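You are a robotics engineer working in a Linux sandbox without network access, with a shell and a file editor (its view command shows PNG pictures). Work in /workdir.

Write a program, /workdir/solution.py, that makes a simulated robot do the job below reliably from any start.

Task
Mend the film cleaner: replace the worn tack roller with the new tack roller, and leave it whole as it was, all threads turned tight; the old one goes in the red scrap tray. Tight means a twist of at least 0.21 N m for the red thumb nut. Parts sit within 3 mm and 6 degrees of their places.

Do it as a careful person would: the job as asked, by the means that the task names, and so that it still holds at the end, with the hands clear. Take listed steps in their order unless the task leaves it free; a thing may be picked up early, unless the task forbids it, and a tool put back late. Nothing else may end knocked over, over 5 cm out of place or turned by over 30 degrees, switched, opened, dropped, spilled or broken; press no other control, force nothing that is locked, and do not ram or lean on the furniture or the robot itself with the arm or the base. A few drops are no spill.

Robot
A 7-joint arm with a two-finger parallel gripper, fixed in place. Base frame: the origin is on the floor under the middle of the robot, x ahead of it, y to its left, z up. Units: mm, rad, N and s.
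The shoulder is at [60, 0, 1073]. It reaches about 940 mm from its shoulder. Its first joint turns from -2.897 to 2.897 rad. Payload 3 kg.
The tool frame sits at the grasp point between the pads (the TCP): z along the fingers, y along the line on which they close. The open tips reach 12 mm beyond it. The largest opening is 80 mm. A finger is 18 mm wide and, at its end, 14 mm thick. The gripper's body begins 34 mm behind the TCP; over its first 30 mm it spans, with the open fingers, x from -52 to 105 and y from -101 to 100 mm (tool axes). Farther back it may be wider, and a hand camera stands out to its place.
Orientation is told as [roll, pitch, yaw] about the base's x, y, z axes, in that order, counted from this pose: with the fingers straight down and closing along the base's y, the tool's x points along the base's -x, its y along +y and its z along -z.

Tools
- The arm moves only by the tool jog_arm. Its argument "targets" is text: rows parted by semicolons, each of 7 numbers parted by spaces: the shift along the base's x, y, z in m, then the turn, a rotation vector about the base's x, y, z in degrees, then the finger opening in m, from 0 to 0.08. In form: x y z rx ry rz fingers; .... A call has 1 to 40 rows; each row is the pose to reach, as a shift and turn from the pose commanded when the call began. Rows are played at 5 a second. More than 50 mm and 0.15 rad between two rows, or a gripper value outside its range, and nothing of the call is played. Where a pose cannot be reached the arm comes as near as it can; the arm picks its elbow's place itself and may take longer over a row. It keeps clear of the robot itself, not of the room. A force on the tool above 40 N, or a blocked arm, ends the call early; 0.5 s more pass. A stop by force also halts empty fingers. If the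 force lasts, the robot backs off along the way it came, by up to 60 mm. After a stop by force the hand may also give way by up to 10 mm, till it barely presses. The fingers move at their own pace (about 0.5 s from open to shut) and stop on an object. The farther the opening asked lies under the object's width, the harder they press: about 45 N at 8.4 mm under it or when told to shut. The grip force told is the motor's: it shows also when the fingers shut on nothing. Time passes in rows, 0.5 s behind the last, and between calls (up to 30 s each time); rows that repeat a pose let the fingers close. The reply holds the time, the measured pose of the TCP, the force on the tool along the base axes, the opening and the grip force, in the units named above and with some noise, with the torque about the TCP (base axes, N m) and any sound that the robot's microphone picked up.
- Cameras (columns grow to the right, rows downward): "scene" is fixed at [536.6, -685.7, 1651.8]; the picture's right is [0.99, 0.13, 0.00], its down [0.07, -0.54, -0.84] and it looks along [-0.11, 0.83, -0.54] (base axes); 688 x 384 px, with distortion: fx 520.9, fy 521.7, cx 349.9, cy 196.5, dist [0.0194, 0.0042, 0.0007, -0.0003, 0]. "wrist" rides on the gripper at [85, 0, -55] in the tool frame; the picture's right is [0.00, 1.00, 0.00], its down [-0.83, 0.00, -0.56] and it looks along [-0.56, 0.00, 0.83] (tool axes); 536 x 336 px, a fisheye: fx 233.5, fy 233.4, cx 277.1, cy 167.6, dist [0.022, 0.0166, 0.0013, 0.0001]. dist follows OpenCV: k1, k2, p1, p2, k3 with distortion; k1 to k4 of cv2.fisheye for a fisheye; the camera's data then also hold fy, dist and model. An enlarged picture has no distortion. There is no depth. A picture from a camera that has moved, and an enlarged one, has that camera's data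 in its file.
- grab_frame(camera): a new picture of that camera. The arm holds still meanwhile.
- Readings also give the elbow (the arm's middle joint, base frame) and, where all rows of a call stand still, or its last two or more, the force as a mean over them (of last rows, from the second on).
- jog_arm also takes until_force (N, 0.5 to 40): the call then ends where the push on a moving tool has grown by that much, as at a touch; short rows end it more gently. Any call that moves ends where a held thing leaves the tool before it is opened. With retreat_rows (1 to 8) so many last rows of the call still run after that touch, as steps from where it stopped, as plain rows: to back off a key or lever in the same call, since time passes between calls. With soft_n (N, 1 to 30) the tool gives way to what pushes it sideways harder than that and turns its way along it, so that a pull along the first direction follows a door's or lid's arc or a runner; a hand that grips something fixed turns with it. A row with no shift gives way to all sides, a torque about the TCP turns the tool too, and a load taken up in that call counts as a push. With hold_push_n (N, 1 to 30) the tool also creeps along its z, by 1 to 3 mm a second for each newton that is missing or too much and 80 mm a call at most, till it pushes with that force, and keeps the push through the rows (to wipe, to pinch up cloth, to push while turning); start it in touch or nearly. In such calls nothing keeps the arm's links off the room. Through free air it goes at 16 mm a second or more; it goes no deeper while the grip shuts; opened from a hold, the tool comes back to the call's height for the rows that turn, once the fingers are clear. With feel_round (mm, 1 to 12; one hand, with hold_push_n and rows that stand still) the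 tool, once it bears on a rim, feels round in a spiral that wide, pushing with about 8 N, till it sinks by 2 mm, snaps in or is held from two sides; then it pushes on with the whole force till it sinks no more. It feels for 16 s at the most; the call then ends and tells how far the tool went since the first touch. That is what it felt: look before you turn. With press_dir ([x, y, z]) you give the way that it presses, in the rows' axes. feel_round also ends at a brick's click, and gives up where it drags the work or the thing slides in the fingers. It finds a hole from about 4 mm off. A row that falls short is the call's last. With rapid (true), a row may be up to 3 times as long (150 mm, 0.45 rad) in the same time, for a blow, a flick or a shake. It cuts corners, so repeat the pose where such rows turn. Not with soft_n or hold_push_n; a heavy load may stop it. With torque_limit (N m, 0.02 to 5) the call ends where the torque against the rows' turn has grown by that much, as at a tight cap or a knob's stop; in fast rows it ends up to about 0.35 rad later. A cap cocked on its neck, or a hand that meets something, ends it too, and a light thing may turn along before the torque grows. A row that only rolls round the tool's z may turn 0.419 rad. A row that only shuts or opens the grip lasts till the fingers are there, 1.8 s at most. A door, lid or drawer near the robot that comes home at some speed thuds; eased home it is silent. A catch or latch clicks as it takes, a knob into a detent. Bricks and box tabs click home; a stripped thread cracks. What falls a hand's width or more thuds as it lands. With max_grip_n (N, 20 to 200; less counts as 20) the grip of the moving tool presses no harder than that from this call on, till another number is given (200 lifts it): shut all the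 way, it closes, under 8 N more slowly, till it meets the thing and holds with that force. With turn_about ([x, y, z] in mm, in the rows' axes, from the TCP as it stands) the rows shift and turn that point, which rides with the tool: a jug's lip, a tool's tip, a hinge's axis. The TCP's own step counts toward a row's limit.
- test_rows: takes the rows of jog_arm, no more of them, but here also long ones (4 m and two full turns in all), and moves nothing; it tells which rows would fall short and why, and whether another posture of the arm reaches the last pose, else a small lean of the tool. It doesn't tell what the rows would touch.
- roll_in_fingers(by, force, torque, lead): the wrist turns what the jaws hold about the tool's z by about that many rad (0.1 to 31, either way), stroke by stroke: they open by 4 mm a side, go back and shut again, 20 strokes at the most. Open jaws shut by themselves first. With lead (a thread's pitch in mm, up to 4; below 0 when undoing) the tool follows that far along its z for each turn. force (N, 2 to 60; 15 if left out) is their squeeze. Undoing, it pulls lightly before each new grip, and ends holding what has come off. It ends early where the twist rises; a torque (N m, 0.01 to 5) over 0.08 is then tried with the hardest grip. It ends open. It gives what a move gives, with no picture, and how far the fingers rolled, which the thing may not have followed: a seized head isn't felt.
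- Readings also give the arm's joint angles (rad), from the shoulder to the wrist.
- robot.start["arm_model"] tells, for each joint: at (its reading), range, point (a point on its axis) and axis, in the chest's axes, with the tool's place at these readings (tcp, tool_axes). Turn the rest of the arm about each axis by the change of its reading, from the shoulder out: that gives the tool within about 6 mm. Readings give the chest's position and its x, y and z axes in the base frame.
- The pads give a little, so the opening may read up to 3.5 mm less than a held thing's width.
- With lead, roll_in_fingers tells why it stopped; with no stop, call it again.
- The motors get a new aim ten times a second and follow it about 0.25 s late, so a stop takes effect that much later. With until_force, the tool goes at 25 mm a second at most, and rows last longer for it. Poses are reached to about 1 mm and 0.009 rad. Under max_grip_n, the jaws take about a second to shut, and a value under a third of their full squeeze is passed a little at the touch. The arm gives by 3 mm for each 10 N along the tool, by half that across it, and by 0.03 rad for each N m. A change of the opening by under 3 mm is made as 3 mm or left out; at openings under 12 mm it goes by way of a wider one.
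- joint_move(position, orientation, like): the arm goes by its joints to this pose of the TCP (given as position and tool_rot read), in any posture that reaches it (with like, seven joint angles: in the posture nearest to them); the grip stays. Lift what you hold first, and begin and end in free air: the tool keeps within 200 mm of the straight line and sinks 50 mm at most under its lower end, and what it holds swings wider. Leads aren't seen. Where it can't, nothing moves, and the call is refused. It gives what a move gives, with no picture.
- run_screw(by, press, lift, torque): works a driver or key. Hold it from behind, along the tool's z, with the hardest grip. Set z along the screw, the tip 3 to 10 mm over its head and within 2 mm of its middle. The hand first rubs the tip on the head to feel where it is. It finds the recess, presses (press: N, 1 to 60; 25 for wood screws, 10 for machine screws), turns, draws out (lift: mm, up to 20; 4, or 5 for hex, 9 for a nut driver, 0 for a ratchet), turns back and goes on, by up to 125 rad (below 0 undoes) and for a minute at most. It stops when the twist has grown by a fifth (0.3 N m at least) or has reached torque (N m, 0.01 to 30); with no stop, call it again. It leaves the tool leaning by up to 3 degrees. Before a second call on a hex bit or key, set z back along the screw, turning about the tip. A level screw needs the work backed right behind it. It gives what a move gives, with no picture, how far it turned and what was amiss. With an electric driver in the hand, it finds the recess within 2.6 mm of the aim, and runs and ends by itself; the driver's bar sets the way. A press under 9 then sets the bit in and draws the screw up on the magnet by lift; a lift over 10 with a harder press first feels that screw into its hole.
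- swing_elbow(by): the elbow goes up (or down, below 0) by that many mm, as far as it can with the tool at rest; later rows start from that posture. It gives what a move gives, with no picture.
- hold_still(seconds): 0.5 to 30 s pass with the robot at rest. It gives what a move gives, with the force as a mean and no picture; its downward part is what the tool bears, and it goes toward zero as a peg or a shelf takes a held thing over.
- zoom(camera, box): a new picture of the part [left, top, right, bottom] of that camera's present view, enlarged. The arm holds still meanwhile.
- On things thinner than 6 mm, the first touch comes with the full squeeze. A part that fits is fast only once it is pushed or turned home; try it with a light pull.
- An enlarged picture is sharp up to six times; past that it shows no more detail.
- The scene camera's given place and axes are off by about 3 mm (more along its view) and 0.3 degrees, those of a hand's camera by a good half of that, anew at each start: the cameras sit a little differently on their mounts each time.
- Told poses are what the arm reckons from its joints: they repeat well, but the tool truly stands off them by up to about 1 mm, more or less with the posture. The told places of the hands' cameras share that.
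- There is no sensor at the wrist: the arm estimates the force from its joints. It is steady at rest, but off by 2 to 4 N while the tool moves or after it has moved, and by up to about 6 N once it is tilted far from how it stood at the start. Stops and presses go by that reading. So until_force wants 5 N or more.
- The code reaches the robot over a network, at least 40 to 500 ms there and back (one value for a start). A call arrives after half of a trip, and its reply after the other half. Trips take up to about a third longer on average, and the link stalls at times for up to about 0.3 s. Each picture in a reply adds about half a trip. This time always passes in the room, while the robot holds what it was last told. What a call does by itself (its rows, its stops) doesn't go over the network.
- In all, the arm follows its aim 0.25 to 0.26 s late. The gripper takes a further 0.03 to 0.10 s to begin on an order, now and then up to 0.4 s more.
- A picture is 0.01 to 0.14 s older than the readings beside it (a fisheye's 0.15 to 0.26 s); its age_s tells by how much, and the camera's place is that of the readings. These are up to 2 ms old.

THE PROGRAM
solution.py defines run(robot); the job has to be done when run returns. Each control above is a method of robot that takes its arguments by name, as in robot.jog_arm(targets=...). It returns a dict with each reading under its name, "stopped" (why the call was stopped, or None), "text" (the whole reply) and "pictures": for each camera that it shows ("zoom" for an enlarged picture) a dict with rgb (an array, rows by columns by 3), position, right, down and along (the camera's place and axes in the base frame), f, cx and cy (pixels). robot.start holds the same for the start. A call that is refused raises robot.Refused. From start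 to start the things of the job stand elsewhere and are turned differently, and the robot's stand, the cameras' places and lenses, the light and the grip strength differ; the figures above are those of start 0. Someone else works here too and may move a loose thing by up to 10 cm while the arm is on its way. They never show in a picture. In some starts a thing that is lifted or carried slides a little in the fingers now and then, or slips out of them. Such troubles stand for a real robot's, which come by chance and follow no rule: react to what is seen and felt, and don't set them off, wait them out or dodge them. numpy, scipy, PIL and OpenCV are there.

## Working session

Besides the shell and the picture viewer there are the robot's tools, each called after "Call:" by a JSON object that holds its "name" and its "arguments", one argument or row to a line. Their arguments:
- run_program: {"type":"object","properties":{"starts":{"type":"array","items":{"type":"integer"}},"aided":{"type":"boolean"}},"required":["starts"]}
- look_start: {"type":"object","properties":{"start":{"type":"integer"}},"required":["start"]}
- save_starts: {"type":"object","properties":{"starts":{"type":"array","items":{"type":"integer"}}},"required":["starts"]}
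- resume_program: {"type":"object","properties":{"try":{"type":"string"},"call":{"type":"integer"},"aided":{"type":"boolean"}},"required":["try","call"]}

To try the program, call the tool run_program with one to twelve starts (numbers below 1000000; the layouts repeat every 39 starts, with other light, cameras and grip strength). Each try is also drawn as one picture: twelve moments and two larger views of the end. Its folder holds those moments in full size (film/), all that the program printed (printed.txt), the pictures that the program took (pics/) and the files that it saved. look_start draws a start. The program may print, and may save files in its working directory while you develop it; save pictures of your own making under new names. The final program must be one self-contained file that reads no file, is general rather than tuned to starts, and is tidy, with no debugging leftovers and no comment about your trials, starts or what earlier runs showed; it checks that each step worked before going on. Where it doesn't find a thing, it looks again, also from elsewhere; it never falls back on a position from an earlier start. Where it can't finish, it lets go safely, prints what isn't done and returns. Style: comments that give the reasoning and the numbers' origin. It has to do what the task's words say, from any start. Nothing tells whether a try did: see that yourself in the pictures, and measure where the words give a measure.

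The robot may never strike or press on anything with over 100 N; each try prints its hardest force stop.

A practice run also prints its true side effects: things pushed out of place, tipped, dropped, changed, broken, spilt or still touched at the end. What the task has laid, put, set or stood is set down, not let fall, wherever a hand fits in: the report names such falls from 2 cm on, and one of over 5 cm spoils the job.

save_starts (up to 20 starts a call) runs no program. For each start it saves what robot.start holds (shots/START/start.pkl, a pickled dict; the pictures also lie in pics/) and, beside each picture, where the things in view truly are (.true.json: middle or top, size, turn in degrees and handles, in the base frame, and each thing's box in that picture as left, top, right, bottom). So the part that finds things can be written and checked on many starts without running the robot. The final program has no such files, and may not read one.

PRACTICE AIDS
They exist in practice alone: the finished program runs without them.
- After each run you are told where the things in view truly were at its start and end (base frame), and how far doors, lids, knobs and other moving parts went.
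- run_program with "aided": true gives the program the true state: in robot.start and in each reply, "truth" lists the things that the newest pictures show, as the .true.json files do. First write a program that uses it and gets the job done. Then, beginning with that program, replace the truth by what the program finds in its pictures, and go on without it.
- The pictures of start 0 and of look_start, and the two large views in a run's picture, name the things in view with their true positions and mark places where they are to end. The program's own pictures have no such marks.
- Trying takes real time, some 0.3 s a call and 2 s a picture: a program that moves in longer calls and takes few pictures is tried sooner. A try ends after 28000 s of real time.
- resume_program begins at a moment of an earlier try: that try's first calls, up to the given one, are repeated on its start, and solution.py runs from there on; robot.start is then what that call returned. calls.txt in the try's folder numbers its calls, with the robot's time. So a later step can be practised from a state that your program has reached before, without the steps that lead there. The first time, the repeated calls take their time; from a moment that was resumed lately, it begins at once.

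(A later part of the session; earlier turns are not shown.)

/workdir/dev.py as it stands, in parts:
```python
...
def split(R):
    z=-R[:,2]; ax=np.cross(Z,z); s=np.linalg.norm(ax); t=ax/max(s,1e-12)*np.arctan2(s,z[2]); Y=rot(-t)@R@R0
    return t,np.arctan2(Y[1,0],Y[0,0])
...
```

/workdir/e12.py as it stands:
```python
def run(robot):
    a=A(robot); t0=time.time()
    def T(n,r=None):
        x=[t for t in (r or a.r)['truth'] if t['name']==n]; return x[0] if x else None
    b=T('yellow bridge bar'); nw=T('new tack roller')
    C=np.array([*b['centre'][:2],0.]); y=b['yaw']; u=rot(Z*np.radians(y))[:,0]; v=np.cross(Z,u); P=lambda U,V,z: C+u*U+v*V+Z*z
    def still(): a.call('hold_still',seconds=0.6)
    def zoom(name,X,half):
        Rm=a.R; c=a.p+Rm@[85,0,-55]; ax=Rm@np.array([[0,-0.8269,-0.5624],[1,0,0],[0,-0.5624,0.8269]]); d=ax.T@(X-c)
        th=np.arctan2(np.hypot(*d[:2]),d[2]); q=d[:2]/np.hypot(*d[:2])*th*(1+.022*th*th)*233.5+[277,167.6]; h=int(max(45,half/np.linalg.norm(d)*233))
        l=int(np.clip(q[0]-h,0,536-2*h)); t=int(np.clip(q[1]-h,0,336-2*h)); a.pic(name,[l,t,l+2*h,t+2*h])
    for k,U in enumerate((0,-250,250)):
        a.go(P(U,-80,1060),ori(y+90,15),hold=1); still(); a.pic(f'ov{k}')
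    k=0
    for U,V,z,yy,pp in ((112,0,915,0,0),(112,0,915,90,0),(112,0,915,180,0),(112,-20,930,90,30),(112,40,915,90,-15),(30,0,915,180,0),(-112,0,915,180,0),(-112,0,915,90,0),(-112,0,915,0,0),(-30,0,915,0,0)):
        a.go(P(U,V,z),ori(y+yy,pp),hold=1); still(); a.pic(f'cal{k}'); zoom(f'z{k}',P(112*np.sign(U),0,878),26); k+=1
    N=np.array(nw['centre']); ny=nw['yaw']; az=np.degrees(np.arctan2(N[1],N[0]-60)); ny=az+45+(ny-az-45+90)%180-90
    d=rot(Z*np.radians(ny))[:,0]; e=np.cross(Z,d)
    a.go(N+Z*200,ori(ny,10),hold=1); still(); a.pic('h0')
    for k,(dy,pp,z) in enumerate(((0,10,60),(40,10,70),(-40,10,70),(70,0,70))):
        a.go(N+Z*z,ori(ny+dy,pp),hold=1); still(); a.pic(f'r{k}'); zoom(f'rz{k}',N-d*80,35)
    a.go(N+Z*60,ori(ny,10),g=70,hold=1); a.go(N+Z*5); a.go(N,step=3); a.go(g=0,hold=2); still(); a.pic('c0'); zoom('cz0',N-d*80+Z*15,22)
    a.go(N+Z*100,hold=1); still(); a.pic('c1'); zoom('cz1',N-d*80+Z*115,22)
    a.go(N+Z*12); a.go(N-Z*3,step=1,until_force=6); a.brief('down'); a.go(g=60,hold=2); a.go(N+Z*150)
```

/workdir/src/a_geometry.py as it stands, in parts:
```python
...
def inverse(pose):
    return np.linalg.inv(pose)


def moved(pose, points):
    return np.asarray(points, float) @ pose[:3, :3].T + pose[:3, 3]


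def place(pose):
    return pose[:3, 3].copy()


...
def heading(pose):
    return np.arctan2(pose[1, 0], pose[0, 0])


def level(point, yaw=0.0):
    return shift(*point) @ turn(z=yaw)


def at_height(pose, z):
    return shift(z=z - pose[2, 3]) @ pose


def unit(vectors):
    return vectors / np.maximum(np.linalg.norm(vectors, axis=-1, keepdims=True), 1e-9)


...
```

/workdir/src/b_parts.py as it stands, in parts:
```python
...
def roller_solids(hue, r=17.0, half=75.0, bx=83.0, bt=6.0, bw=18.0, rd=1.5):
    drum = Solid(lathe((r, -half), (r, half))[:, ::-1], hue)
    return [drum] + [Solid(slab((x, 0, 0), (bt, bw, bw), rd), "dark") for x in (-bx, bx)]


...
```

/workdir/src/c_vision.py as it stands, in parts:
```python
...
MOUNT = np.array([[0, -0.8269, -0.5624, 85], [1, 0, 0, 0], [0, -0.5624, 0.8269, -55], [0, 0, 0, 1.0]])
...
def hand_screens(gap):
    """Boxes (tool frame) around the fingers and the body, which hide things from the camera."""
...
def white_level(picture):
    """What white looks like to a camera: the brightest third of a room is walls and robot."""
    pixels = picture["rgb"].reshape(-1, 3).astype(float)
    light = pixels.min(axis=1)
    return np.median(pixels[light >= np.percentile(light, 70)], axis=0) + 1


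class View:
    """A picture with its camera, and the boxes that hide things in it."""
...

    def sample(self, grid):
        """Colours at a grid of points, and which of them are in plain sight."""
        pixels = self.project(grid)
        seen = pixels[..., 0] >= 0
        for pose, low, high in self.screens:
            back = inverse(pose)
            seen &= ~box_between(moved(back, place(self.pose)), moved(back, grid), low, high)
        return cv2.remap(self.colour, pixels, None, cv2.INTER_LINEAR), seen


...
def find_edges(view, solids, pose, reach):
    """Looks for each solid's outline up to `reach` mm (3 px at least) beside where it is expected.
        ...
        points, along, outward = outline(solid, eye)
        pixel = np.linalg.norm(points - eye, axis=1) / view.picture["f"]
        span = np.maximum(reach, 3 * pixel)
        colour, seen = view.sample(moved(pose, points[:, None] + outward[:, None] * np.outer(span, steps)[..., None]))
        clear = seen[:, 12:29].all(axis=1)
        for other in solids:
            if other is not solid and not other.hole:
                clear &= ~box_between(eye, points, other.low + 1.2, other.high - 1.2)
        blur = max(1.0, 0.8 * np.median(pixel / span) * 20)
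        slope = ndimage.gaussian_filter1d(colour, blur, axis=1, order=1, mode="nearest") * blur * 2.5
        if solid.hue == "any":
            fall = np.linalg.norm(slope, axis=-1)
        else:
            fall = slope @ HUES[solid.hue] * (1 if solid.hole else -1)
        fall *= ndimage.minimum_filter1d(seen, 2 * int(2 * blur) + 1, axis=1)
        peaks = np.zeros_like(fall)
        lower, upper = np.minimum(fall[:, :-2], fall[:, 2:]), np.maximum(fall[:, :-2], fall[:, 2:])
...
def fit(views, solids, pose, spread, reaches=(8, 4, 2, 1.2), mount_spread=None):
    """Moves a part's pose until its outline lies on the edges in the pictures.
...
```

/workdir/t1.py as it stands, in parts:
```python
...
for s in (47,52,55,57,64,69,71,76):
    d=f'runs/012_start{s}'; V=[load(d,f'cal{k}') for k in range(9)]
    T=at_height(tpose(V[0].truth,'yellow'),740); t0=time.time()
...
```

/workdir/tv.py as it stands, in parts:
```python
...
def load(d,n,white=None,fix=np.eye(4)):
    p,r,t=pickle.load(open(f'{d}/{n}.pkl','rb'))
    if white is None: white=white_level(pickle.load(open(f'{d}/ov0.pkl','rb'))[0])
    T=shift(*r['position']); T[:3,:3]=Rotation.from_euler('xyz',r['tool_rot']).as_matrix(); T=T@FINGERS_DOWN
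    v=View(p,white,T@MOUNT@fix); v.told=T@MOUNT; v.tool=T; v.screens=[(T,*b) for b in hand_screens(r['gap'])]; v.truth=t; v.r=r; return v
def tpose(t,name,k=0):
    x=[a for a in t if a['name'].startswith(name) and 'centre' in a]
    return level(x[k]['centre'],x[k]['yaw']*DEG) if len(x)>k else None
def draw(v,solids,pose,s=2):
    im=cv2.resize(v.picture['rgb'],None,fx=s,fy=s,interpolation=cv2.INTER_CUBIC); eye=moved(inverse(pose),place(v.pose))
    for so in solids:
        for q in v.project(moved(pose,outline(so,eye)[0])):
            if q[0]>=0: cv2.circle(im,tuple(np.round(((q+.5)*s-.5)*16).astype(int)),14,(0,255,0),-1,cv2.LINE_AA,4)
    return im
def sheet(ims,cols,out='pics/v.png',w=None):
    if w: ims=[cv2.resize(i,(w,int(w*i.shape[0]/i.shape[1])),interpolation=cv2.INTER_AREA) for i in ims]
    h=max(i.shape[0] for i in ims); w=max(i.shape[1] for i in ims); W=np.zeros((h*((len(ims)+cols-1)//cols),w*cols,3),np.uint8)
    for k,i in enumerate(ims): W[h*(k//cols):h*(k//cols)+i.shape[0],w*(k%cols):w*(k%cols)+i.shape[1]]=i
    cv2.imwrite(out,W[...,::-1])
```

View /workdir/pics/v.png

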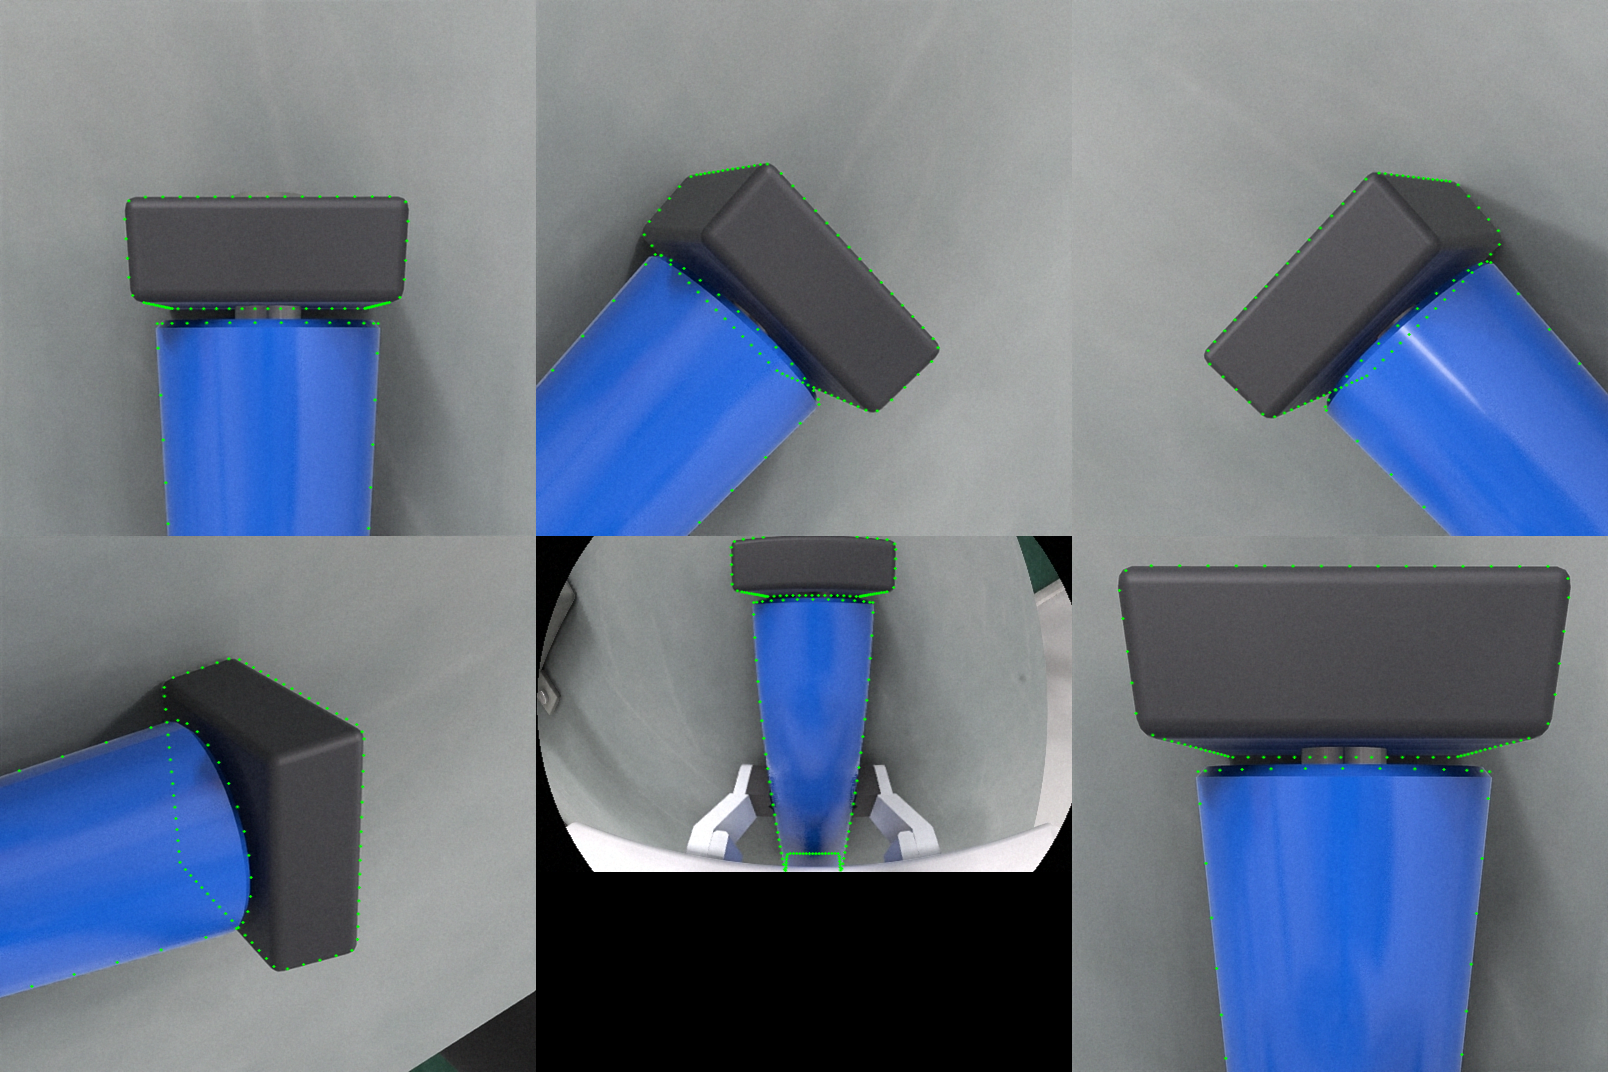

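```bash
cd /workdir && cat > t5.py <<'EOF'
exec(open('tv.py').read())
F=pickle.load(open('fix019.pkl','rb')); ims=[]
for s,fix in zip((47,52,55),F):
    d=f'runs/019_start{s}'; S=roller_solids('blue',17,74.5); V=[load(d,n,fix=fix) for n in 'h0 r0 r1 r2 r3 rz0 rz1 rz2 rz3'.split()]
    P,_,_=fit(V,S,tpose(V[0].truth,'new'),(5,5,3,0,0,.05)); V=[load(d,n,fix=fix) for n in 'c0 cz0'.split()]
    P,_,_=fit(V,S,P,(3,3,0,0,0,.02)); v=V[0]; B=inverse(v.pose)@P
    for hue in ('blue','any'):
        S[0].hue=hue; _,Q,N,pix=find_edges(v,S,P,1.5)[0]; r=np.sum(moved(B,Q)*N,1)*np.sign(np.sum((N@B[:3,:3])*Q,1))
        k=np.abs(Q[:,0])<72; o=np.argsort(Q[k,0]); print(s,hue,[(int(a),round(float(-b),1)) for a,b in zip(Q[k,0][o],r[k][o])][::2])
    ims.append(draw(v,S,P,3)[300:1000,500:1150])
sheet(ims,3,w=520)
EOF
python t5.py
```

```text
47 blue [(-39, 0.1), (-33, 0.2), (-26, 0.0), (-20, 0.0), (-13, 0.0), (-7, -1.0), (0, 0.1), (7, 0.1), (13, 0.1), (20, 0.1), (26, 0.1), (33, -0.0), (39, 0.0), (46, 0.0), (52, -0.0), (59, 0.0), (65, -0.0)]
47 any [(-39, 0.3), (-33, 0.3), (-26, 0.2), (-20, 0.3), (-13, -0.9), (-7, -0.1), (0, -0.0), (6, 0.1), (12, 0.2), (19, 0.2), (25, 0.3), (32, 0.3), (38, 0.2), (45, 0.2), (51, 0.3), (58, 0.3), (64, 0.3), (71, 0.3)]
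52 blue [(-39, 0.1), (-33, 0.6), (-25, 0.2), (-19, 0.4), (13, 0.4), (20, 0.3), (26, 0.2), (33, 0.2), (39, 0.1), (46, 0.1), (52, 0.1), (59, 0.1), (65, 0.0)]
52 any [(-39, 0.4), (-33, 0.3), (-26, 0.4), (-20, 0.4), (-13, -0.9), (-7, -0.9), (19, 0.3), (25, 0.4), (32, 0.4), (38, 0.4), (45, 0.3), (51, 0.4), (58, 0.4), (64, 0.3), (71, 0.5)]
55 blue [(-33, -0.1), (-26, 0.0), (-20, 0.1), (-13, -0.1), (0, 0.1), (12, 0.2), (19, 0.1), (25, -0.0), (32, 0.1), (38, 0.1), (45, 0.1), (51, 0.1), (58, 0.1), (64, 0.1), (71, 0.1)]
55 any [(-33, 0.1), (-26, 0.1), (-20, 0.2), (-13, -1.0), (0, -0.1), (12, -0.0), (19, 0.3), (25, 0.3), (32, 0.3), (38, 0.2), (45, 0.3), (51, 0.2), (58, 0.3), (64, 0.4), (71, 0.3)]
```

View /workdir/pics/v.png

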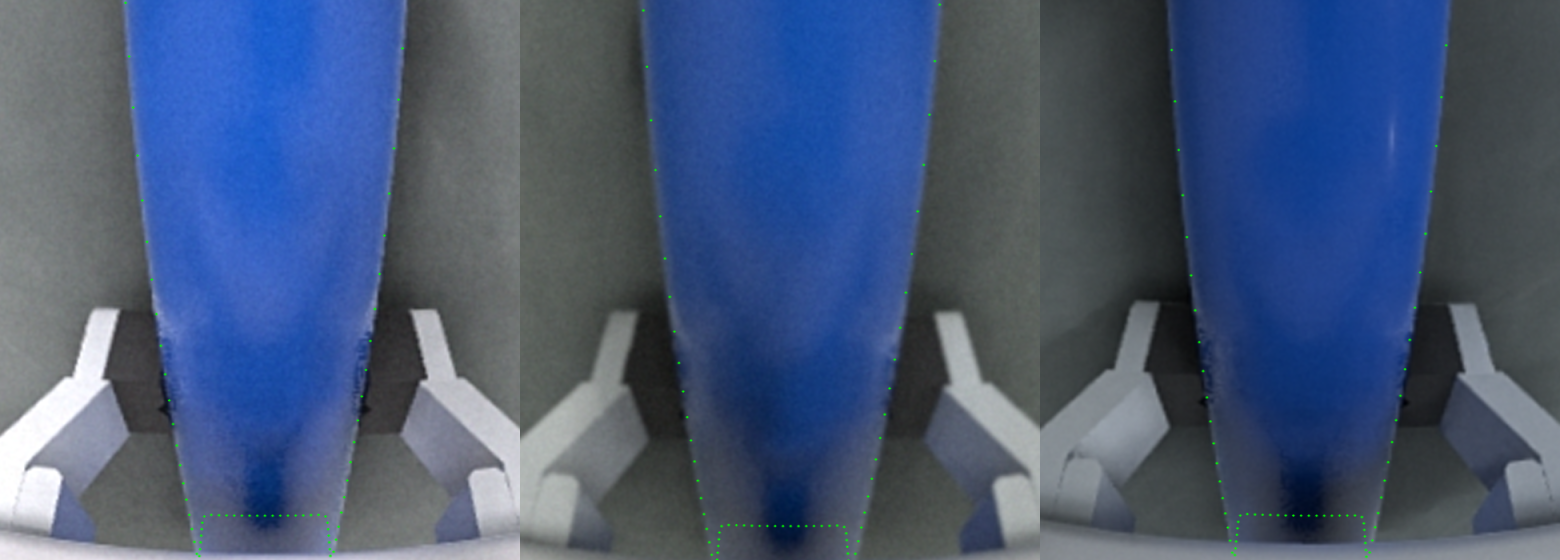

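```bash
cd /workdir && cat > src/b_parts.py <<'EOF'
# ======================================================================================
# The parts. Sizes are measured from pictures of them. A part's frame lies in its middle,
# x along its length, z up.
# ======================================================================================


class Solid:
    """A convex piece of a part, with the hue that sets it off. A hole is a flat disc."""

    def __init__(self, corners, hue, hole=False):
        self.corners, self.hue, self.hole = corners, hue, hole
        self.low, self.high = corners.min(axis=0), corners.max(axis=0)

    def shifted(self, *step):
        return Solid(self.corners + step, self.hue, self.hole)


def slab(half, rounding):
    """Corners of a box whose edges are rounded."""
    signs = np.array(list(itertools.product((-1, 1), repeat=3)))
    arc = unit(np.array(list(itertools.product((0, 1), repeat=3))[1:], float))
    return (signs[:, None] * (np.subtract(half, rounding) + rounding * arc)).reshape(-1, 3)


def lathe(*rings):
    """Corners of a round body about z, from pairs of radius and height."""
    a = np.linspace(0, 2 * np.pi, 48, endpoint=False)
    return np.vstack([np.c_[r * np.cos(a), r * np.sin(a), np.full(48, z)] for r, z in rings])


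def basin(*rims):
    """Corners of a tray, from each rim's half length, half width, corner radius and height."""
    rings = [(lathe((r, z)), (x - r, y - r, 0)) for x, y, r, z in rims]
    return np.vstack([ring + np.sign(ring + 1e-6) * half for ring, half in rings])


class Part:
    """A loose thing: its looks, and where it was last known to be (base frame).

    `marks` are its patches of colour seen from above, as colour, x, half length and half
    width. `width` is what the jaws read on it.
    """

    def __init__(self, name, kind, half, width, solids, marks):
        self.name, self.kind, self.half, self.width = name, kind, np.array(half, float), width
        self.solids, self.marks, self.pose = solids, marks, None


def roller(name, colour, hue):
    """A drum of 34 mm between two black bearing blocks of 36 x 36 x 12 mm."""
    drum = Solid(lathe((16.3, -74.8), (17, -74.1), (17, 74.1), (16.3, 74.8))[:, ::-1], hue)
    block = Solid(slab((6, 18, 18), 1.6), "dark")
    return Part(name, "roller", (91, 18, 18), 33.5, [drum, block.shifted(-83, 0, 0), block.shifted(83, 0, 0)],
                [(colour, 0, 65, 13), ("dark", -84, 6, 15), ("dark", 84, 6, 15)])


def thumb_nut(name):
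    """Only the red head shows: 12 lobes of mean radius 14.65 mm around a hole of 8.2 mm."""
    head = Solid(lathe((13.25, -2.9), (14.65, -1.5), (14.65, 7.1), (13.25, 8.5)), "red")
    return Part(name, "nut", (15, 15, 8.5), 29.2, [head, Solid(lathe((4.1, 8.5)), "any", True)], [("red", 0, 11, 11)])


def bridge_bar():
    hole = Solid(lathe((4.7, 0)), "yellow", True)
    return Part("bridge bar", "bar", (130, 20, 6), 39.8,
                [Solid(slab((130, 20, 6), 1.1), "yellow"), hole.shifted(-STUD, 0, 5), hole.shifted(STUD, 0, 5)],
                [("yellow", 0, 128, 18)])


def scrap_tray():
    shell = Solid(basin((111, 51, 8, -15), (115, 55, 10, 13), (115, 55, 10, 15)), "red")
    return Part("scrap tray", "tray", (115, 55, 15), None, [shell], [("red", 0, 112, 52)])


# The machine's frame lies on the table under the middle of the rollers, x along them and y
# away from the robot. Heights of the parts' middles when they are in place:
TACK_SEAT, ROLL_SEAT, BAR_SEAT, NUT_SEAT = 61.0, 97.0, 121.8, 136.5
STUD, STUD_TOP, POST_TOP = 112.0, 140.0, 115.5
THREAD_PITCH = 1.25  # the studs are M8
# The top of the whole machine, by which it is found.
MACHINE_TOP = [bridge_bar().solids[0].shifted(0, 0, BAR_SEAT)] + [
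    solid.shifted(x, 0, NUT_SEAT) for x in (-STUD, STUD) for solid in thumb_nut("").solids]
# Base with its lugs, feed plates, and the posts with all that goes between and onto them.
MACHINE_BOXES = [((-137, -77, 0), (137, 77, 26)), ((-155, -12, 0), (155, 12, 12)),
                 ((-77, -82, 0), (77, 82, 47)), ((-131, -33, 0), (131, 33, 146))]
EOF
cat >> src/c_vision.py <<'EOF'


def ramp(value, none, full):
    return np.clip((value - none) / (full - none), 0, 1)


def colour_maps(colour, table_light=1.0):
    """How much each pixel is of each colour, 0 to 1. Shares of the sum are proof against shade."""
    r, g, b = np.moveaxis(colour, -1, 0)
    total = r + g + b + 0.1
    maps = {"red": ramp((r - np.maximum(g, b)) / total, 0.1, 0.2),
            "yellow": ramp((np.minimum(r, g) - b) / total, 0.14, 0.22),
            "blue": ramp((b - r) / total, 0.2, 0.32)}
    plain = 1 - np.maximum.reduce(list(maps.values()))
    light = colour.mean(axis=-1) / table_light
    maps["dark"], maps["white"] = plain * ramp(light, 0.8, 0.55), plain * ramp(light, 1.1, 1.3)
    maps["dull"] = plain - maps["white"]
    return maps


def find_machine(view, shoulder):
    """The machine's pose from one picture, or None.

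    Each yellow patch is tried as the bar; its known length gives its distance. The bars that
    are drawn on the instruction card are small and so come out far beyond the arm's reach.
    """
    count, labels, stats, _ = cv2.connectedComponentsWithStats((colour_maps(view.colour)["yellow"] > 0.5).astype(np.uint8))
    best, best_share = None, 0.45
    for label in 1 + np.argsort(-stats[1:, cv2.CC_STAT_AREA])[:8]:
        rays = view.rays(np.argwhere(labels == label)[:, ::-1])
        if len(rays) < 40 or rays[:, 2].max() > -0.1:
            continue
        flat = rays / -rays[:, 2:]
        way = np.linalg.svd(flat - flat.mean(axis=0), full_matrices=False)[2][0]
        first, last = np.percentile(flat @ way, (1, 99))
        middle = flat.mean(axis=0) + way * ((first + last) / 2 - flat.mean(axis=0) @ way)
        middle = place(view.pose) + middle * 250 / (last - first)
        if np.linalg.norm(middle - shoulder) > 1100:
            continue
        way *= np.sign(np.cross(way, middle - shoulder)[2])
        guess = level(middle - UP * BAR_SEAT, np.arctan2(way[1], way[0]))
        pose, share, _ = fit([view], MACHINE_TOP, guess, (60, 60, 60, 0, 0, 0.1), (14, 10, 6, 3, 2))
        if share > best_share:
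            best, best_share = pose, share
    return best


class Plan:
    """The table from above, put together from pictures: cells of the machine's frame at one height."""

    CELL = 3.0

    def __init__(self, views, frame, middle, half, height):
        self.frame, self.height = frame, height
        xs, ys = (np.arange(m - h, m + h, self.CELL) for m, h in zip(middle, half))
        self.cells = np.stack(np.meshgrid(xs, ys, indexing="ij"), axis=-1)
        points = moved(frame, np.dstack([self.cells, np.full(self.cells.shape[:2], height)]))
        colours, weights = [], []
        for view in views:
            colour, seen = view.sample(points)
            colours.append(colour)
            weights.append(seen * unit(place(view.pose) - points)[..., 2] ** 8)  # steep views count most
        self.seen = np.sum(weights, axis=0) > 1e-5
        self.colour = np.einsum("vxy,vxyc->xyc", weights, colours) / (np.sum(weights, axis=0)[..., None] + 1e-12)
        self.colour = self.colour.astype(np.float32)

    def candidates(self, part, table_light):
        """Poses at which the part's marks show and stand out from their surroundings, best first."""
        maps = {name: (value * self.seen).astype(np.float32) for name, value in colour_maps(self.colour, table_light).items()}
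        span = np.arange(-1, 1.001, 1 / np.ceil((np.hypot(*part.half[:2]) + 25) / self.CELL))
        x, y = np.meshgrid(*[span / (span[1] - span[0]) * self.CELL] * 2, indexing="ij")
        yaws = [0.0] if part.kind == "nut" else np.arange(0, 180, 5) * DEG
        scores = []
        for yaw in yaws:
            along, across, marks = x * np.cos(yaw) + y * np.sin(yaw), y * np.cos(yaw) - x * np.sin(yaw), []
            for colour, at, length, width in part.marks:
                out = np.maximum(np.abs(along - at) - length, np.abs(across) - width)
                inside, around = out <= 0, (out > 10) & (out < 22) & (colour != "dull")
                kernel = inside / inside.sum() - around / max(around.sum(), 1)
                marks.append(cv2.filter2D(maps[colour], -1, kernel, borderType=cv2.BORDER_CONSTANT))
            scores.append((np.min(marks, axis=0) + np.mean(marks, axis=0)) / 2)
        score, which = np.max(scores, axis=0), np.argmax(scores, axis=0)
        for _ in range(4):
            cell = np.unravel_index(np.argmax(score), score.shape)
            if score[cell] < 0.3:
                return
            yield score[cell], self.frame @ level((*self.cells[cell], part.half[2]), yaws[which[cell]])
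            score[np.linalg.norm(self.cells - self.cells[cell], axis=-1) < 25] = 0
EOF
python - <<'EOF'
s=open('src/c_vision.py').read()
s=s.replace('''    def sample(self, grid):''','''    def rays(self, pixels):
        """The directions (base frame) in which pixels look."""
        p = self.picture
        lens = np.array([[p["f"], 0, p["cx"]], [0, p["fy"], p["cy"]], [0, 0, 1]])
        undistort = cv2.fisheye.undistortPoints if p["model"] == "fisheye" else cv2.undistortPoints
        flat = undistort(pixels[:, None] + 0.5, lens, np.array(p["dist"], float))[:, 0]
        return unit(np.c_[flat, np.ones(len(flat))] @ self.pose[:3, :3].T)

    def sample(self, grid):''')
s=s.replace('''        blur = max(1.0''','''        clear &= clear.mean() > 0.2  # scraps of a mostly hidden outline only catch wrong edges
        blur = max(1.0''')
open('src/c_vision.py','w').write(s)
EOF
cat > t6.py <<'EOF'
exec(open('tv.py').read())
import json
for s in range(39):
    d=pickle.load(open(f'shots/{s}/start.pkl','rb')); T=at_height(tpose(json.load(open(f'shots/{s}/pics/000_scene.true.json'))['things'],'yellow'),740); o=f'{s}:'
    for c in ('scene','wrist'):
        p=d['pictures'][c]; v=View(p,white_level(p))
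        if c=='wrist': v.screens=[(v.pose@inverse(MOUNT),*b) for b in hand_screens(80)]
        M=find_machine(v,np.array([60,0,1073.]))
        o+=' none' if M is None else ' %s %.1f %.2f'%(np.round(place(inverse(T)@M)).astype(int).tolist(),heading(inverse(T)@M)/DEG,fit([v],MACHINE_TOP,M,(3,3,3,0,0,.01),(2,))[1])
    print(o,end=' | ' if s%3<2 else '\n')
EOF
time python t6.py
```

```text
0: [-2, 3, 4] 0.1 1.00 [-4, -5, 4] -0.2 0.98 | 1: [1, -3, -4] -0.1 1.00 [-4, -2, 4] -0.1 0.98 | 2: [-3, -4, -4] 0.2 1.00 [28, 31, -24] 0.7 0.77
3: [-4, -2, 2] -0.0 1.00 [1, -2, -2] -0.2 0.96 | 4: [4, -3, 3] -0.2 0.86 [-3, 1, 2] 0.2 1.00 | 5: [-1, -5, 8] -0.0 1.00 [4, 5, -3] -0.7 0.96
6: [3, -1, 0] 0.1 0.98 [-2, 18, -12] -0.3 1.00 | 7: [-1, 8, -5] -0.0 1.00 [-1, 1, 0] 0.2 0.99 | 8: [-2, -2, -2] 0.0 1.00 [0, -2, 3] 0.6 0.91
9: [18, 32, -67] 0.1 0.58 [0, 1, -1] 0.0 0.95 | 10: [6, -1, -1] 0.2 1.00 [0, -2, -1] -0.3 0.93 | 11: [-4, 11, -12] 0.6 1.00 [1, 1, -1] -0.2 0.94
12: [0, -1, 6] -0.2 0.97 [-3, -2, 1] 0.2 0.97 | 13: [-3, 2, -6] 0.2 1.00 [-2, -1, 5] 0.1 0.98 | 14: [1, 5, 4] -0.0 1.00 [1, 2, -1] 0.2 0.86
15: [-6, 3, -2] 0.0 0.94 [1, 0, 2] -0.2 0.99 | 16: [3, 6, 3] -0.3 1.00 [1, 3, -2] -0.4 1.00 | 17: [-3, 0, 7] 0.1 0.94 [1, 1, 1] -0.7 0.96
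18: [4, -5, 4] -0.0 1.00 [1, -2, 2] 0.3 0.94 | 19: [-5, 6, -10] 0.4 1.00 [2, 0, -1] 0.2 1.00 | 20: [-4, -3, 0] 0.1 1.00 [3, 3, -2] -0.0 0.89
21: [-5, 8, -4] 0.2 1.00 [-1, -1, 1] -0.3 0.97 | 22: [0, 2, -6] 0.4 1.00 [-1, 2, 3] -0.1 0.83 | 23: [-5, -7, 2] 0.2 1.00 [-1, 7, -2] 0.2 1.00
24: [4, -1, -2] 0.1 1.00 [25, 24, -19] 0.8 0.87 | 25: [3, -5, 3] -0.1 1.00 [6, 5, -7] -0.5 1.00 | 26: [-3, 2, -6] -0.1 0.88 [0, -1, 2] -0.1 0.98
27: [-5, 5, -6] 0.0 0.92 [-3, 10, -6] -0.6 1.00 | 28: [-1, -7, 5] -0.1 1.00 [2, 1, 0] 0.0 0.92 | 29: [-1, 2, 6] 0.2 1.00 [4, 1, -2] 0.0 1.00
30: [-6, -2, -2] -0.1 0.97 [-3, 1, -2] -0.2 0.97 | 31: [-2, -2, -4] 0.1 1.00 [-4, -2, 3] 0.7 1.00 | 32: [-2, 6, -5] 0.5 1.00 [2, -1, 3] -0.3 0.92
33: [-3, -8, 2] 0.5 1.00 [0, 2, 1] -0.1 0.92 | 34: [7, -2, -4] -0.1 0.98 [-3, -2, 0] 0.1 1.00 | 35: [0, -5, 6] 0.1 1.00 [-1, 0, 6] -0.4 0.92
36: [-4, 2, -15] 0.2 1.00 [-1, -2, 2] 0.0 1.00 | 37: [0, -1, -4] 0.5 1.00 none | 38: [-3, -5, -2] 0.3 1.00 none
real	0m10.218s
user	0m10.188s
sys	0m0.152s
```

```bash
cd /workdir && python - <<'EOF'
s=open('src/c_vision.py').read()
old=s[s.index('    def __init__(self, views, frame, middle'):s.index('    def candidates')]
new='''    def __init__(self, views, frame, middle, half, height):
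        self.frame = frame
        xs, ys = (np.arange(m - h, m + h, self.CELL) for m, h in zip(middle, half))
        self.cells = np.stack(np.meshgrid(xs, ys, indexing="ij"), axis=-1)
        points = moved(frame, np.dstack([self.cells, np.full(self.cells.shape[:2], height)]))
        self.colours, seen = zip(*(view.sample(points) for view in views))
        # Steep views count most: in them things hide the least of the table.
        weights = np.array(seen) * [unit(place(view.pose) - points)[..., 2] ** 8 for view in views]
        self.seen = weights.sum(axis=0) > 1e-5
        self.weights = (weights / (weights.sum(axis=0) + 1e-12)).astype(np.float32)
        self.colour = np.einsum("vxy,vxyc->xyc", self.weights, self.colours)
        # Most of what lies around a place on the table is table.
        near = self.seen & (np.linalg.norm(self.cells - middle, axis=-1) < 280)
        self.table = np.median(self.colour[near], axis=0) if near.any() else np.ones(3)

    def bare(self):
        """The cells that show the table's own colour, shaded or not, without an edge."""
        votes = 0
        for colour, weight in zip(self.colours, self.weights):
            ratio = np.log((cv2.GaussianBlur(colour, (0, 0), 1) + 0.02) / (self.table + 0.02))
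            light = ratio.mean(axis=-1)
            edge = np.hypot(*np.gradient(light))
            votes = votes + weight * ((np.ptp(ratio, axis=-1) < 0.13) & (np.abs(light + 0.1) < 0.42) & (edge < 0.03))
        bare = votes > 0.5
        # Specks and scratches are smaller than 15 mm; the table is the largest stretch.
        spots, _ = ndimage.label(~bare)
        bare |= np.bincount(spots.ravel())[spots] < 25
        stretches, _ = ndimage.label(ndimage.binary_opening(bare, iterations=3))
        return stretches == 1 + np.argmax(np.bincount(stretches.ravel(), minlength=2)[1:])

'''
s=s.replace(old,new).replace("def candidates(self, part, table_light):","def candidates(self, part):").replace("colour_maps(self.colour, table_light).items()","colour_maps(self.colour, self.table.mean()).items()")
open('src/c_vision.py','w').write(s)
EOF
cat > t7.py <<'EOF'
exec(open('tv.py').read())
ims=[]
for d in sorted(glob.glob('runs/019_*'))+[f'runs/012_start{s}' for s in (57,64,69,71)]:
    V=[load(d,f'ov{k}') for k in range(3)]; t=V[0].truth; T=at_height(tpose(t,'yellow'),740); t0=time.time()
    M=find_machine(V[0],np.array([60,0,1073.])); o=f'{d[5:]} {M is not None and np.round(place(inverse(T)@M),1)}'
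    M,sh,_=fit(V,MACHINE_TOP,M,(10,10,10,0,0,.02)); o+=f' {np.round(place(inverse(T)@M),1)} {sh:.2f}'
    for v in V: v.screens+=[(M,*b) for b in MACHINE_BOXES]
    P=Plan(V,M,(0,0),(650,400),0); b=P.bare(); im=(P.colour*160/P.table.mean()).clip(0,255).astype(np.uint8); im[b]=im[b]*[.6,1,.6]
    ims.append(np.ascontiguousarray(im.transpose(1,0,2)[::-1]))
    for part,n in ((roller('n','blue','blue'),'new'),(scrap_tray(),'red scrap'),(thumb_nut(''),'zz'),(bridge_bar(),'zz'),(roller('n','white','any'),'zz'),(roller('n','dull','any'),'zz')):
        o+=f'\n   {part.marks[0][0]} {part.kind}:'
        for sc,c in Plan(V,M,(0,0),(650,400),part.half[2]).candidates(part):
            p,sh,_=fit(V,part.solids,c,(10,10,2,.02,.02,.1)); tr=next((x for x in (tpose(v.truth,n) for v in V) if x is not None),None)
            o+=f' [{sc:.2f} {sh:.2f} '+(f'{np.round(place(inverse(tr)@p))} {(heading(inverse(tr)@p)/DEG+90)%180-90:.1f}]' if tr is not None else f'{np.round(place(inverse(M)@p)[:2])}]')
    print(o.replace('\n   ',' ') ,round(time.time()-t0,1))
sheet(ims,3)
EOF
python t7.py
```

```text
019_start1 [0.3 0.1 3.1] [-0.   0.   3.5] 0.86 blue roller: [0.74 0.90 [1. 1. 3.] 0.1] red tray: [1.00 0.89 [-0.  0.  2.] 0.3] [0.77 0.50 [-32.  -4.  11.] -2.1] [0.75 0.50 [11.  1.  6.] 0.8] [0.64 0.48 [-35.   2.  -2.] 1.1] red nut: [0.94 0.63 [ 514. -149.]] [0.62 0.55 [391.  73.]] [0.61 0.00 [184.  80.]] [0.60 0.44 [187. -12.]] yellow bar: white roller: [0.48 0.10 [517. 358.]] [0.41 0.27 [372. 288.]] [0.35 0.38 [520.   0.]] [0.34 0.29 [571.   2.]] dull roller: [0.69 0.38 [520.   0.]] [0.69 0.29 [570.   3.]] [0.67 0.34 [-266. -268.]] [0.63 0.28 [371. 288.]] 6.8
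019_start47 [1.7 0.3 0.4] [1.6 0.4 0.3] 0.93 blue roller: [0.84 0.97 [1. 2. 0.] -0.1] red tray: [1.00 0.89 [ 2. -2. -1.] -0.2] [0.76 0.58 [-30.  -8.  14.] -1.2] [0.75 0.47 [24. -4.  4.] -0.6] [0.64 0.56 [-33.  -1.  -7.] 0.1] red nut: [0.96 0.74 [ 518. -146.]] [0.62 0.58 [392.  76.]] [0.61 0.40 [187.  77.]] [0.60 0.50 [189. -13.]] yellow bar: white roller: [0.48 0.22 [516. 369.]] [0.41 0.37 [378. 284.]] [0.35 0.39 [520.   1.]] [0.35 0.35 [569.   0.]] dull roller: [0.70 0.39 [520.   1.]] [0.69 0.32 [571.   1.]] [0.66 0.30 [-276. -272.]] [0.64 0.49 [302. 311.]] 6.4
019_start52 [-1.4  0.3  4.6] [-1.5  0.6  4.8] 0.73 blue roller: [0.89 0.84 [-2.  0.  4.] -0.1] red tray: [1.00 0.87 [-1. -1.  3.] 0.1] [0.77 0.56 [-32.  -6.  13.] -1.4] [0.75 0.46 [13. -3.  9.] -0.5] [0.64 0.55 [-32.  -2.   2.] 2.7] red nut: [0.95 0.64 [ 519. -145.]] [0.62 0.56 [403.  88.]] [0.61 0.35 [192.  56.]] [0.59 0.24 [187. -11.]] yellow bar: white roller: [0.42 0.33 [370. 289.]] [0.35 0.31 [405. 292.]] [0.34 0.35 [561.  -3.]] [0.34 0.33 [524.   2.]] dull roller: [0.70 0.31 [-185.  -29.]] [0.69 0.27 [-267. -272.]] [0.68 0.33 [568.   4.]] [0.67 0.32 [522.   2.]] 6.2
019_start55 [ 0.  -1.7 -0.6] [-0.2 -1.5 -0.6] 0.88 blue roller: [0.70 0.85 [-1. -0.  1.] -0.6] [0.44 0.09 [-53.  -8.  13.] 21.7] [0.41 0.17 [ 73. -15.  -3.] -19.9] [0.37 0.09 [-79. -15.  13.] 19.1] red tray: [1.00 0.93 [ 0. -3. -2.] -0.1] [0.77 0.62 [-32.  -7.   7.] -2.4] [0.75 0.48 [16. -5.  5.] -0.4] [0.64 0.60 [-34.  -2.  -6.] 0.6] red nut: [0.84 0.66 [ 518. -146.]] [0.62 0.54 [400.  83.]] [0.61 0.00 [184.  81.]] [0.60 0.51 [225. 216.]] yellow bar: white roller: [0.46 0.35 [513. 363.]] [0.46 0.44 [367. 277.]] [0.40 0.35 [368. 289.]] [0.34 0.16 [-93. 284.]] dull roller: [0.69 0.44 [309. 309.]] [0.63 0.18 [-217. -270.]] [0.63 0.31 [-274. -275.]]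 [0.63 0.17 [-193. -272.]] 6.7
019_start76 [ 1.2  0.6 -0.8] [ 1.2  0.8 -1. ] 0.97 blue roller: [0.84 0.93 [ 0.  1. -1.] 0.4] [0.33 0.23 [676. 567. -11.] 50.9] red tray: [0.98 0.93 [ 1.  2. -2.] -0.2] [0.76 0.44 [25.  1. -2.] -0.4] [0.75 0.44 [-17.   2.  -2.] -0.6] [0.64 0.41 [31.  1. -2.] -0.4] red nut: [1.00 0.69 [ 518. -147.]] [0.61 0.44 [241. -96.]] [0.61 0.63 [163. 134.]] [0.60 0.69 [248.  99.]] yellow bar: white roller: [0.37 0.08 [-276. -302.]] [0.37 0.14 [-113. -311.]] [0.37 0.16 [ 465. -216.]] [0.37 0.21 [ 421. -218.]] dull roller: [0.70 0.31 [-218.  -31.]] [0.68 0.45 [ 525. -141.]] [0.67 0.16 [-155. -270.]] [0.67 0.39 [571.  -1.]] 6.2
012_start57 [ 1.1 -2.   6.6] [ 0.3 -0.5  3.5] 0.77 blue roller: [0.71 0.90 [2. 0. 4.] 0.2] [0.30 0.10 [80. 36. -4.] 48.9] red tray: [0.96 0.87 [ 0. -2.  2.] 0.4] [0.77 0.85 [ 0. -2.  2.] 0.3] [0.77 0.46 [25. -3.  6.] -0.1] [0.65 0.49 [-35.  -0.  -4.] 0.6] red nut: [0.99 0.64 [ 519. -149.]] [0.61 0.53 [397.  74.]] [0.61 0.40 [189.  76.]] [0.60 0.54 [189. -14.]] yellow bar: white roller: [0.36 0.11 [-81. 136.]] [0.34 0.30 [ 373. -215.]] [0.34 0.28 [-101.  198.]] [0.33 0.26 [-116.  231.]] dull roller: [0.69 0.40 [-216.   -7.]] [0.68 0.38 [-234.   17.]] [0.64 0.39 [523.  -3.]] [0.61 0.39 [520.  36.]] 6.3Traceback (most recent call last):
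  File "/workdir/t7.py", line 6, in <module>
    M,sh,_=fit(V,MACHINE_TOP,M,(10,10,10,0,0,.02)); o+=f' {np.round(place(inverse(T)@M),1)} {sh:.2f}'
           ~~~^^^^^^^^^^^^^^^^^^^^^^^^^^^^^^^^^^^^
  File "<string>", line 160, in fit
  File "<string>", line 151, in state
ValueError: matmul: Input operand 0 does not have enough dimensions (has 0, gufunc core with signature (n?,k),(k,m?)->(n?,m?) requires 1)
```

View /workdir/pics/v.png

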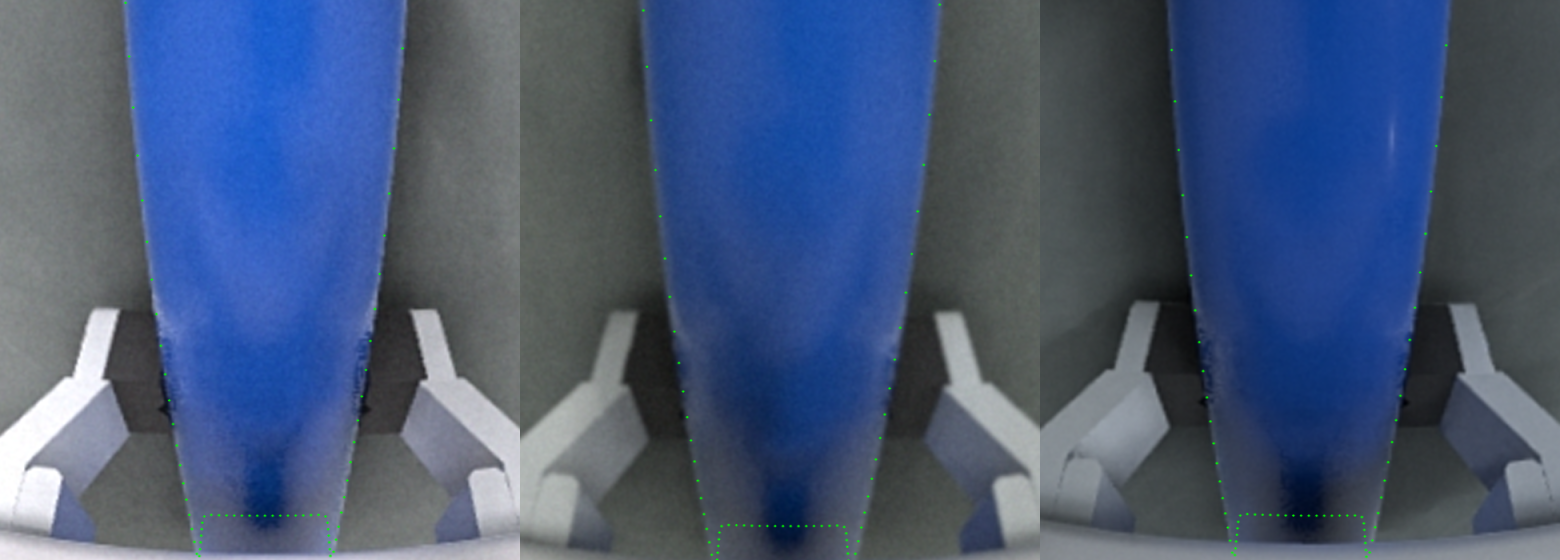

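```bash
cd /workdir && sed -i 's/    M,sh,_=fit(V,MACHINE_TOP,M,/    M,sh,_=fit(V,MACHINE_TOP,T if M is None else M,/; s/,(thumb_nut(.*any.),.zz.)):/):/' t7.py && python t7.py | cut -c1-130
```

```text
019_start1 [0.3 0.1 3.1] [-0.   0.   3.5] 0.86 blue roller: [0.74 0.90 [1. 1. 3.] 0.1] red tray: [1.00 0.89 [-0.  0.  2.] 0.3] [0.
019_start47 [1.7 0.3 0.4] [1.6 0.4 0.3] 0.93 blue roller: [0.84 0.97 [1. 2. 0.] -0.1] red tray: [1.00 0.89 [ 2. -2. -1.] -0.2] [0.
019_start52 [-1.4  0.3  4.6] [-1.5  0.6  4.8] 0.73 blue roller: [0.89 0.84 [-2.  0.  4.] -0.1] red tray: [1.00 0.87 [-1. -1.  3.] 
019_start55 [ 0.  -1.7 -0.6] [-0.2 -1.5 -0.6] 0.88 blue roller: [0.70 0.85 [-1. -0.  1.] -0.6] [0.44 0.09 [-53.  -8.  13.] 21.7] [
019_start76 [ 1.2  0.6 -0.8] [ 1.2  0.8 -1. ] 0.97 blue roller: [0.84 0.93 [ 0.  1. -1.] 0.4] [0.33 0.23 [676. 567. -11.] 50.9] re
012_start57 [ 1.1 -2.   6.6] [ 0.3 -0.5  3.5] 0.77 blue roller: [0.71 0.90 [2. 0. 4.] 0.2] [0.30 0.10 [80. 36. -4.] 48.9] red tray
012_start64 False [-4.  -0.5 -1. ] 0.75 blue roller: [0.75 0.89 [ 1. -3. -0.] 0.4] red tray: [0.98 0.87 [-3. -2. -3.] 0.4] [0.77 0
012_start69 [-0.4 -0.2  3. ] [-1.3  1.1  0.5] 0.79 blue roller: [0.69 0.94 [2. 0. 1.] -0.1] red tray: [0.98 0.88 [-1.  0. -1.] 0.1
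012_start71 [-0.5 -3.3  4.6] [-2.2 -1.1  1.5] 0.70 blue roller: [0.67 0.86 [0. 2. 1.] 0.3] red tray: [0.96 0.88 [-1. -2.  1.] 0.2]
```

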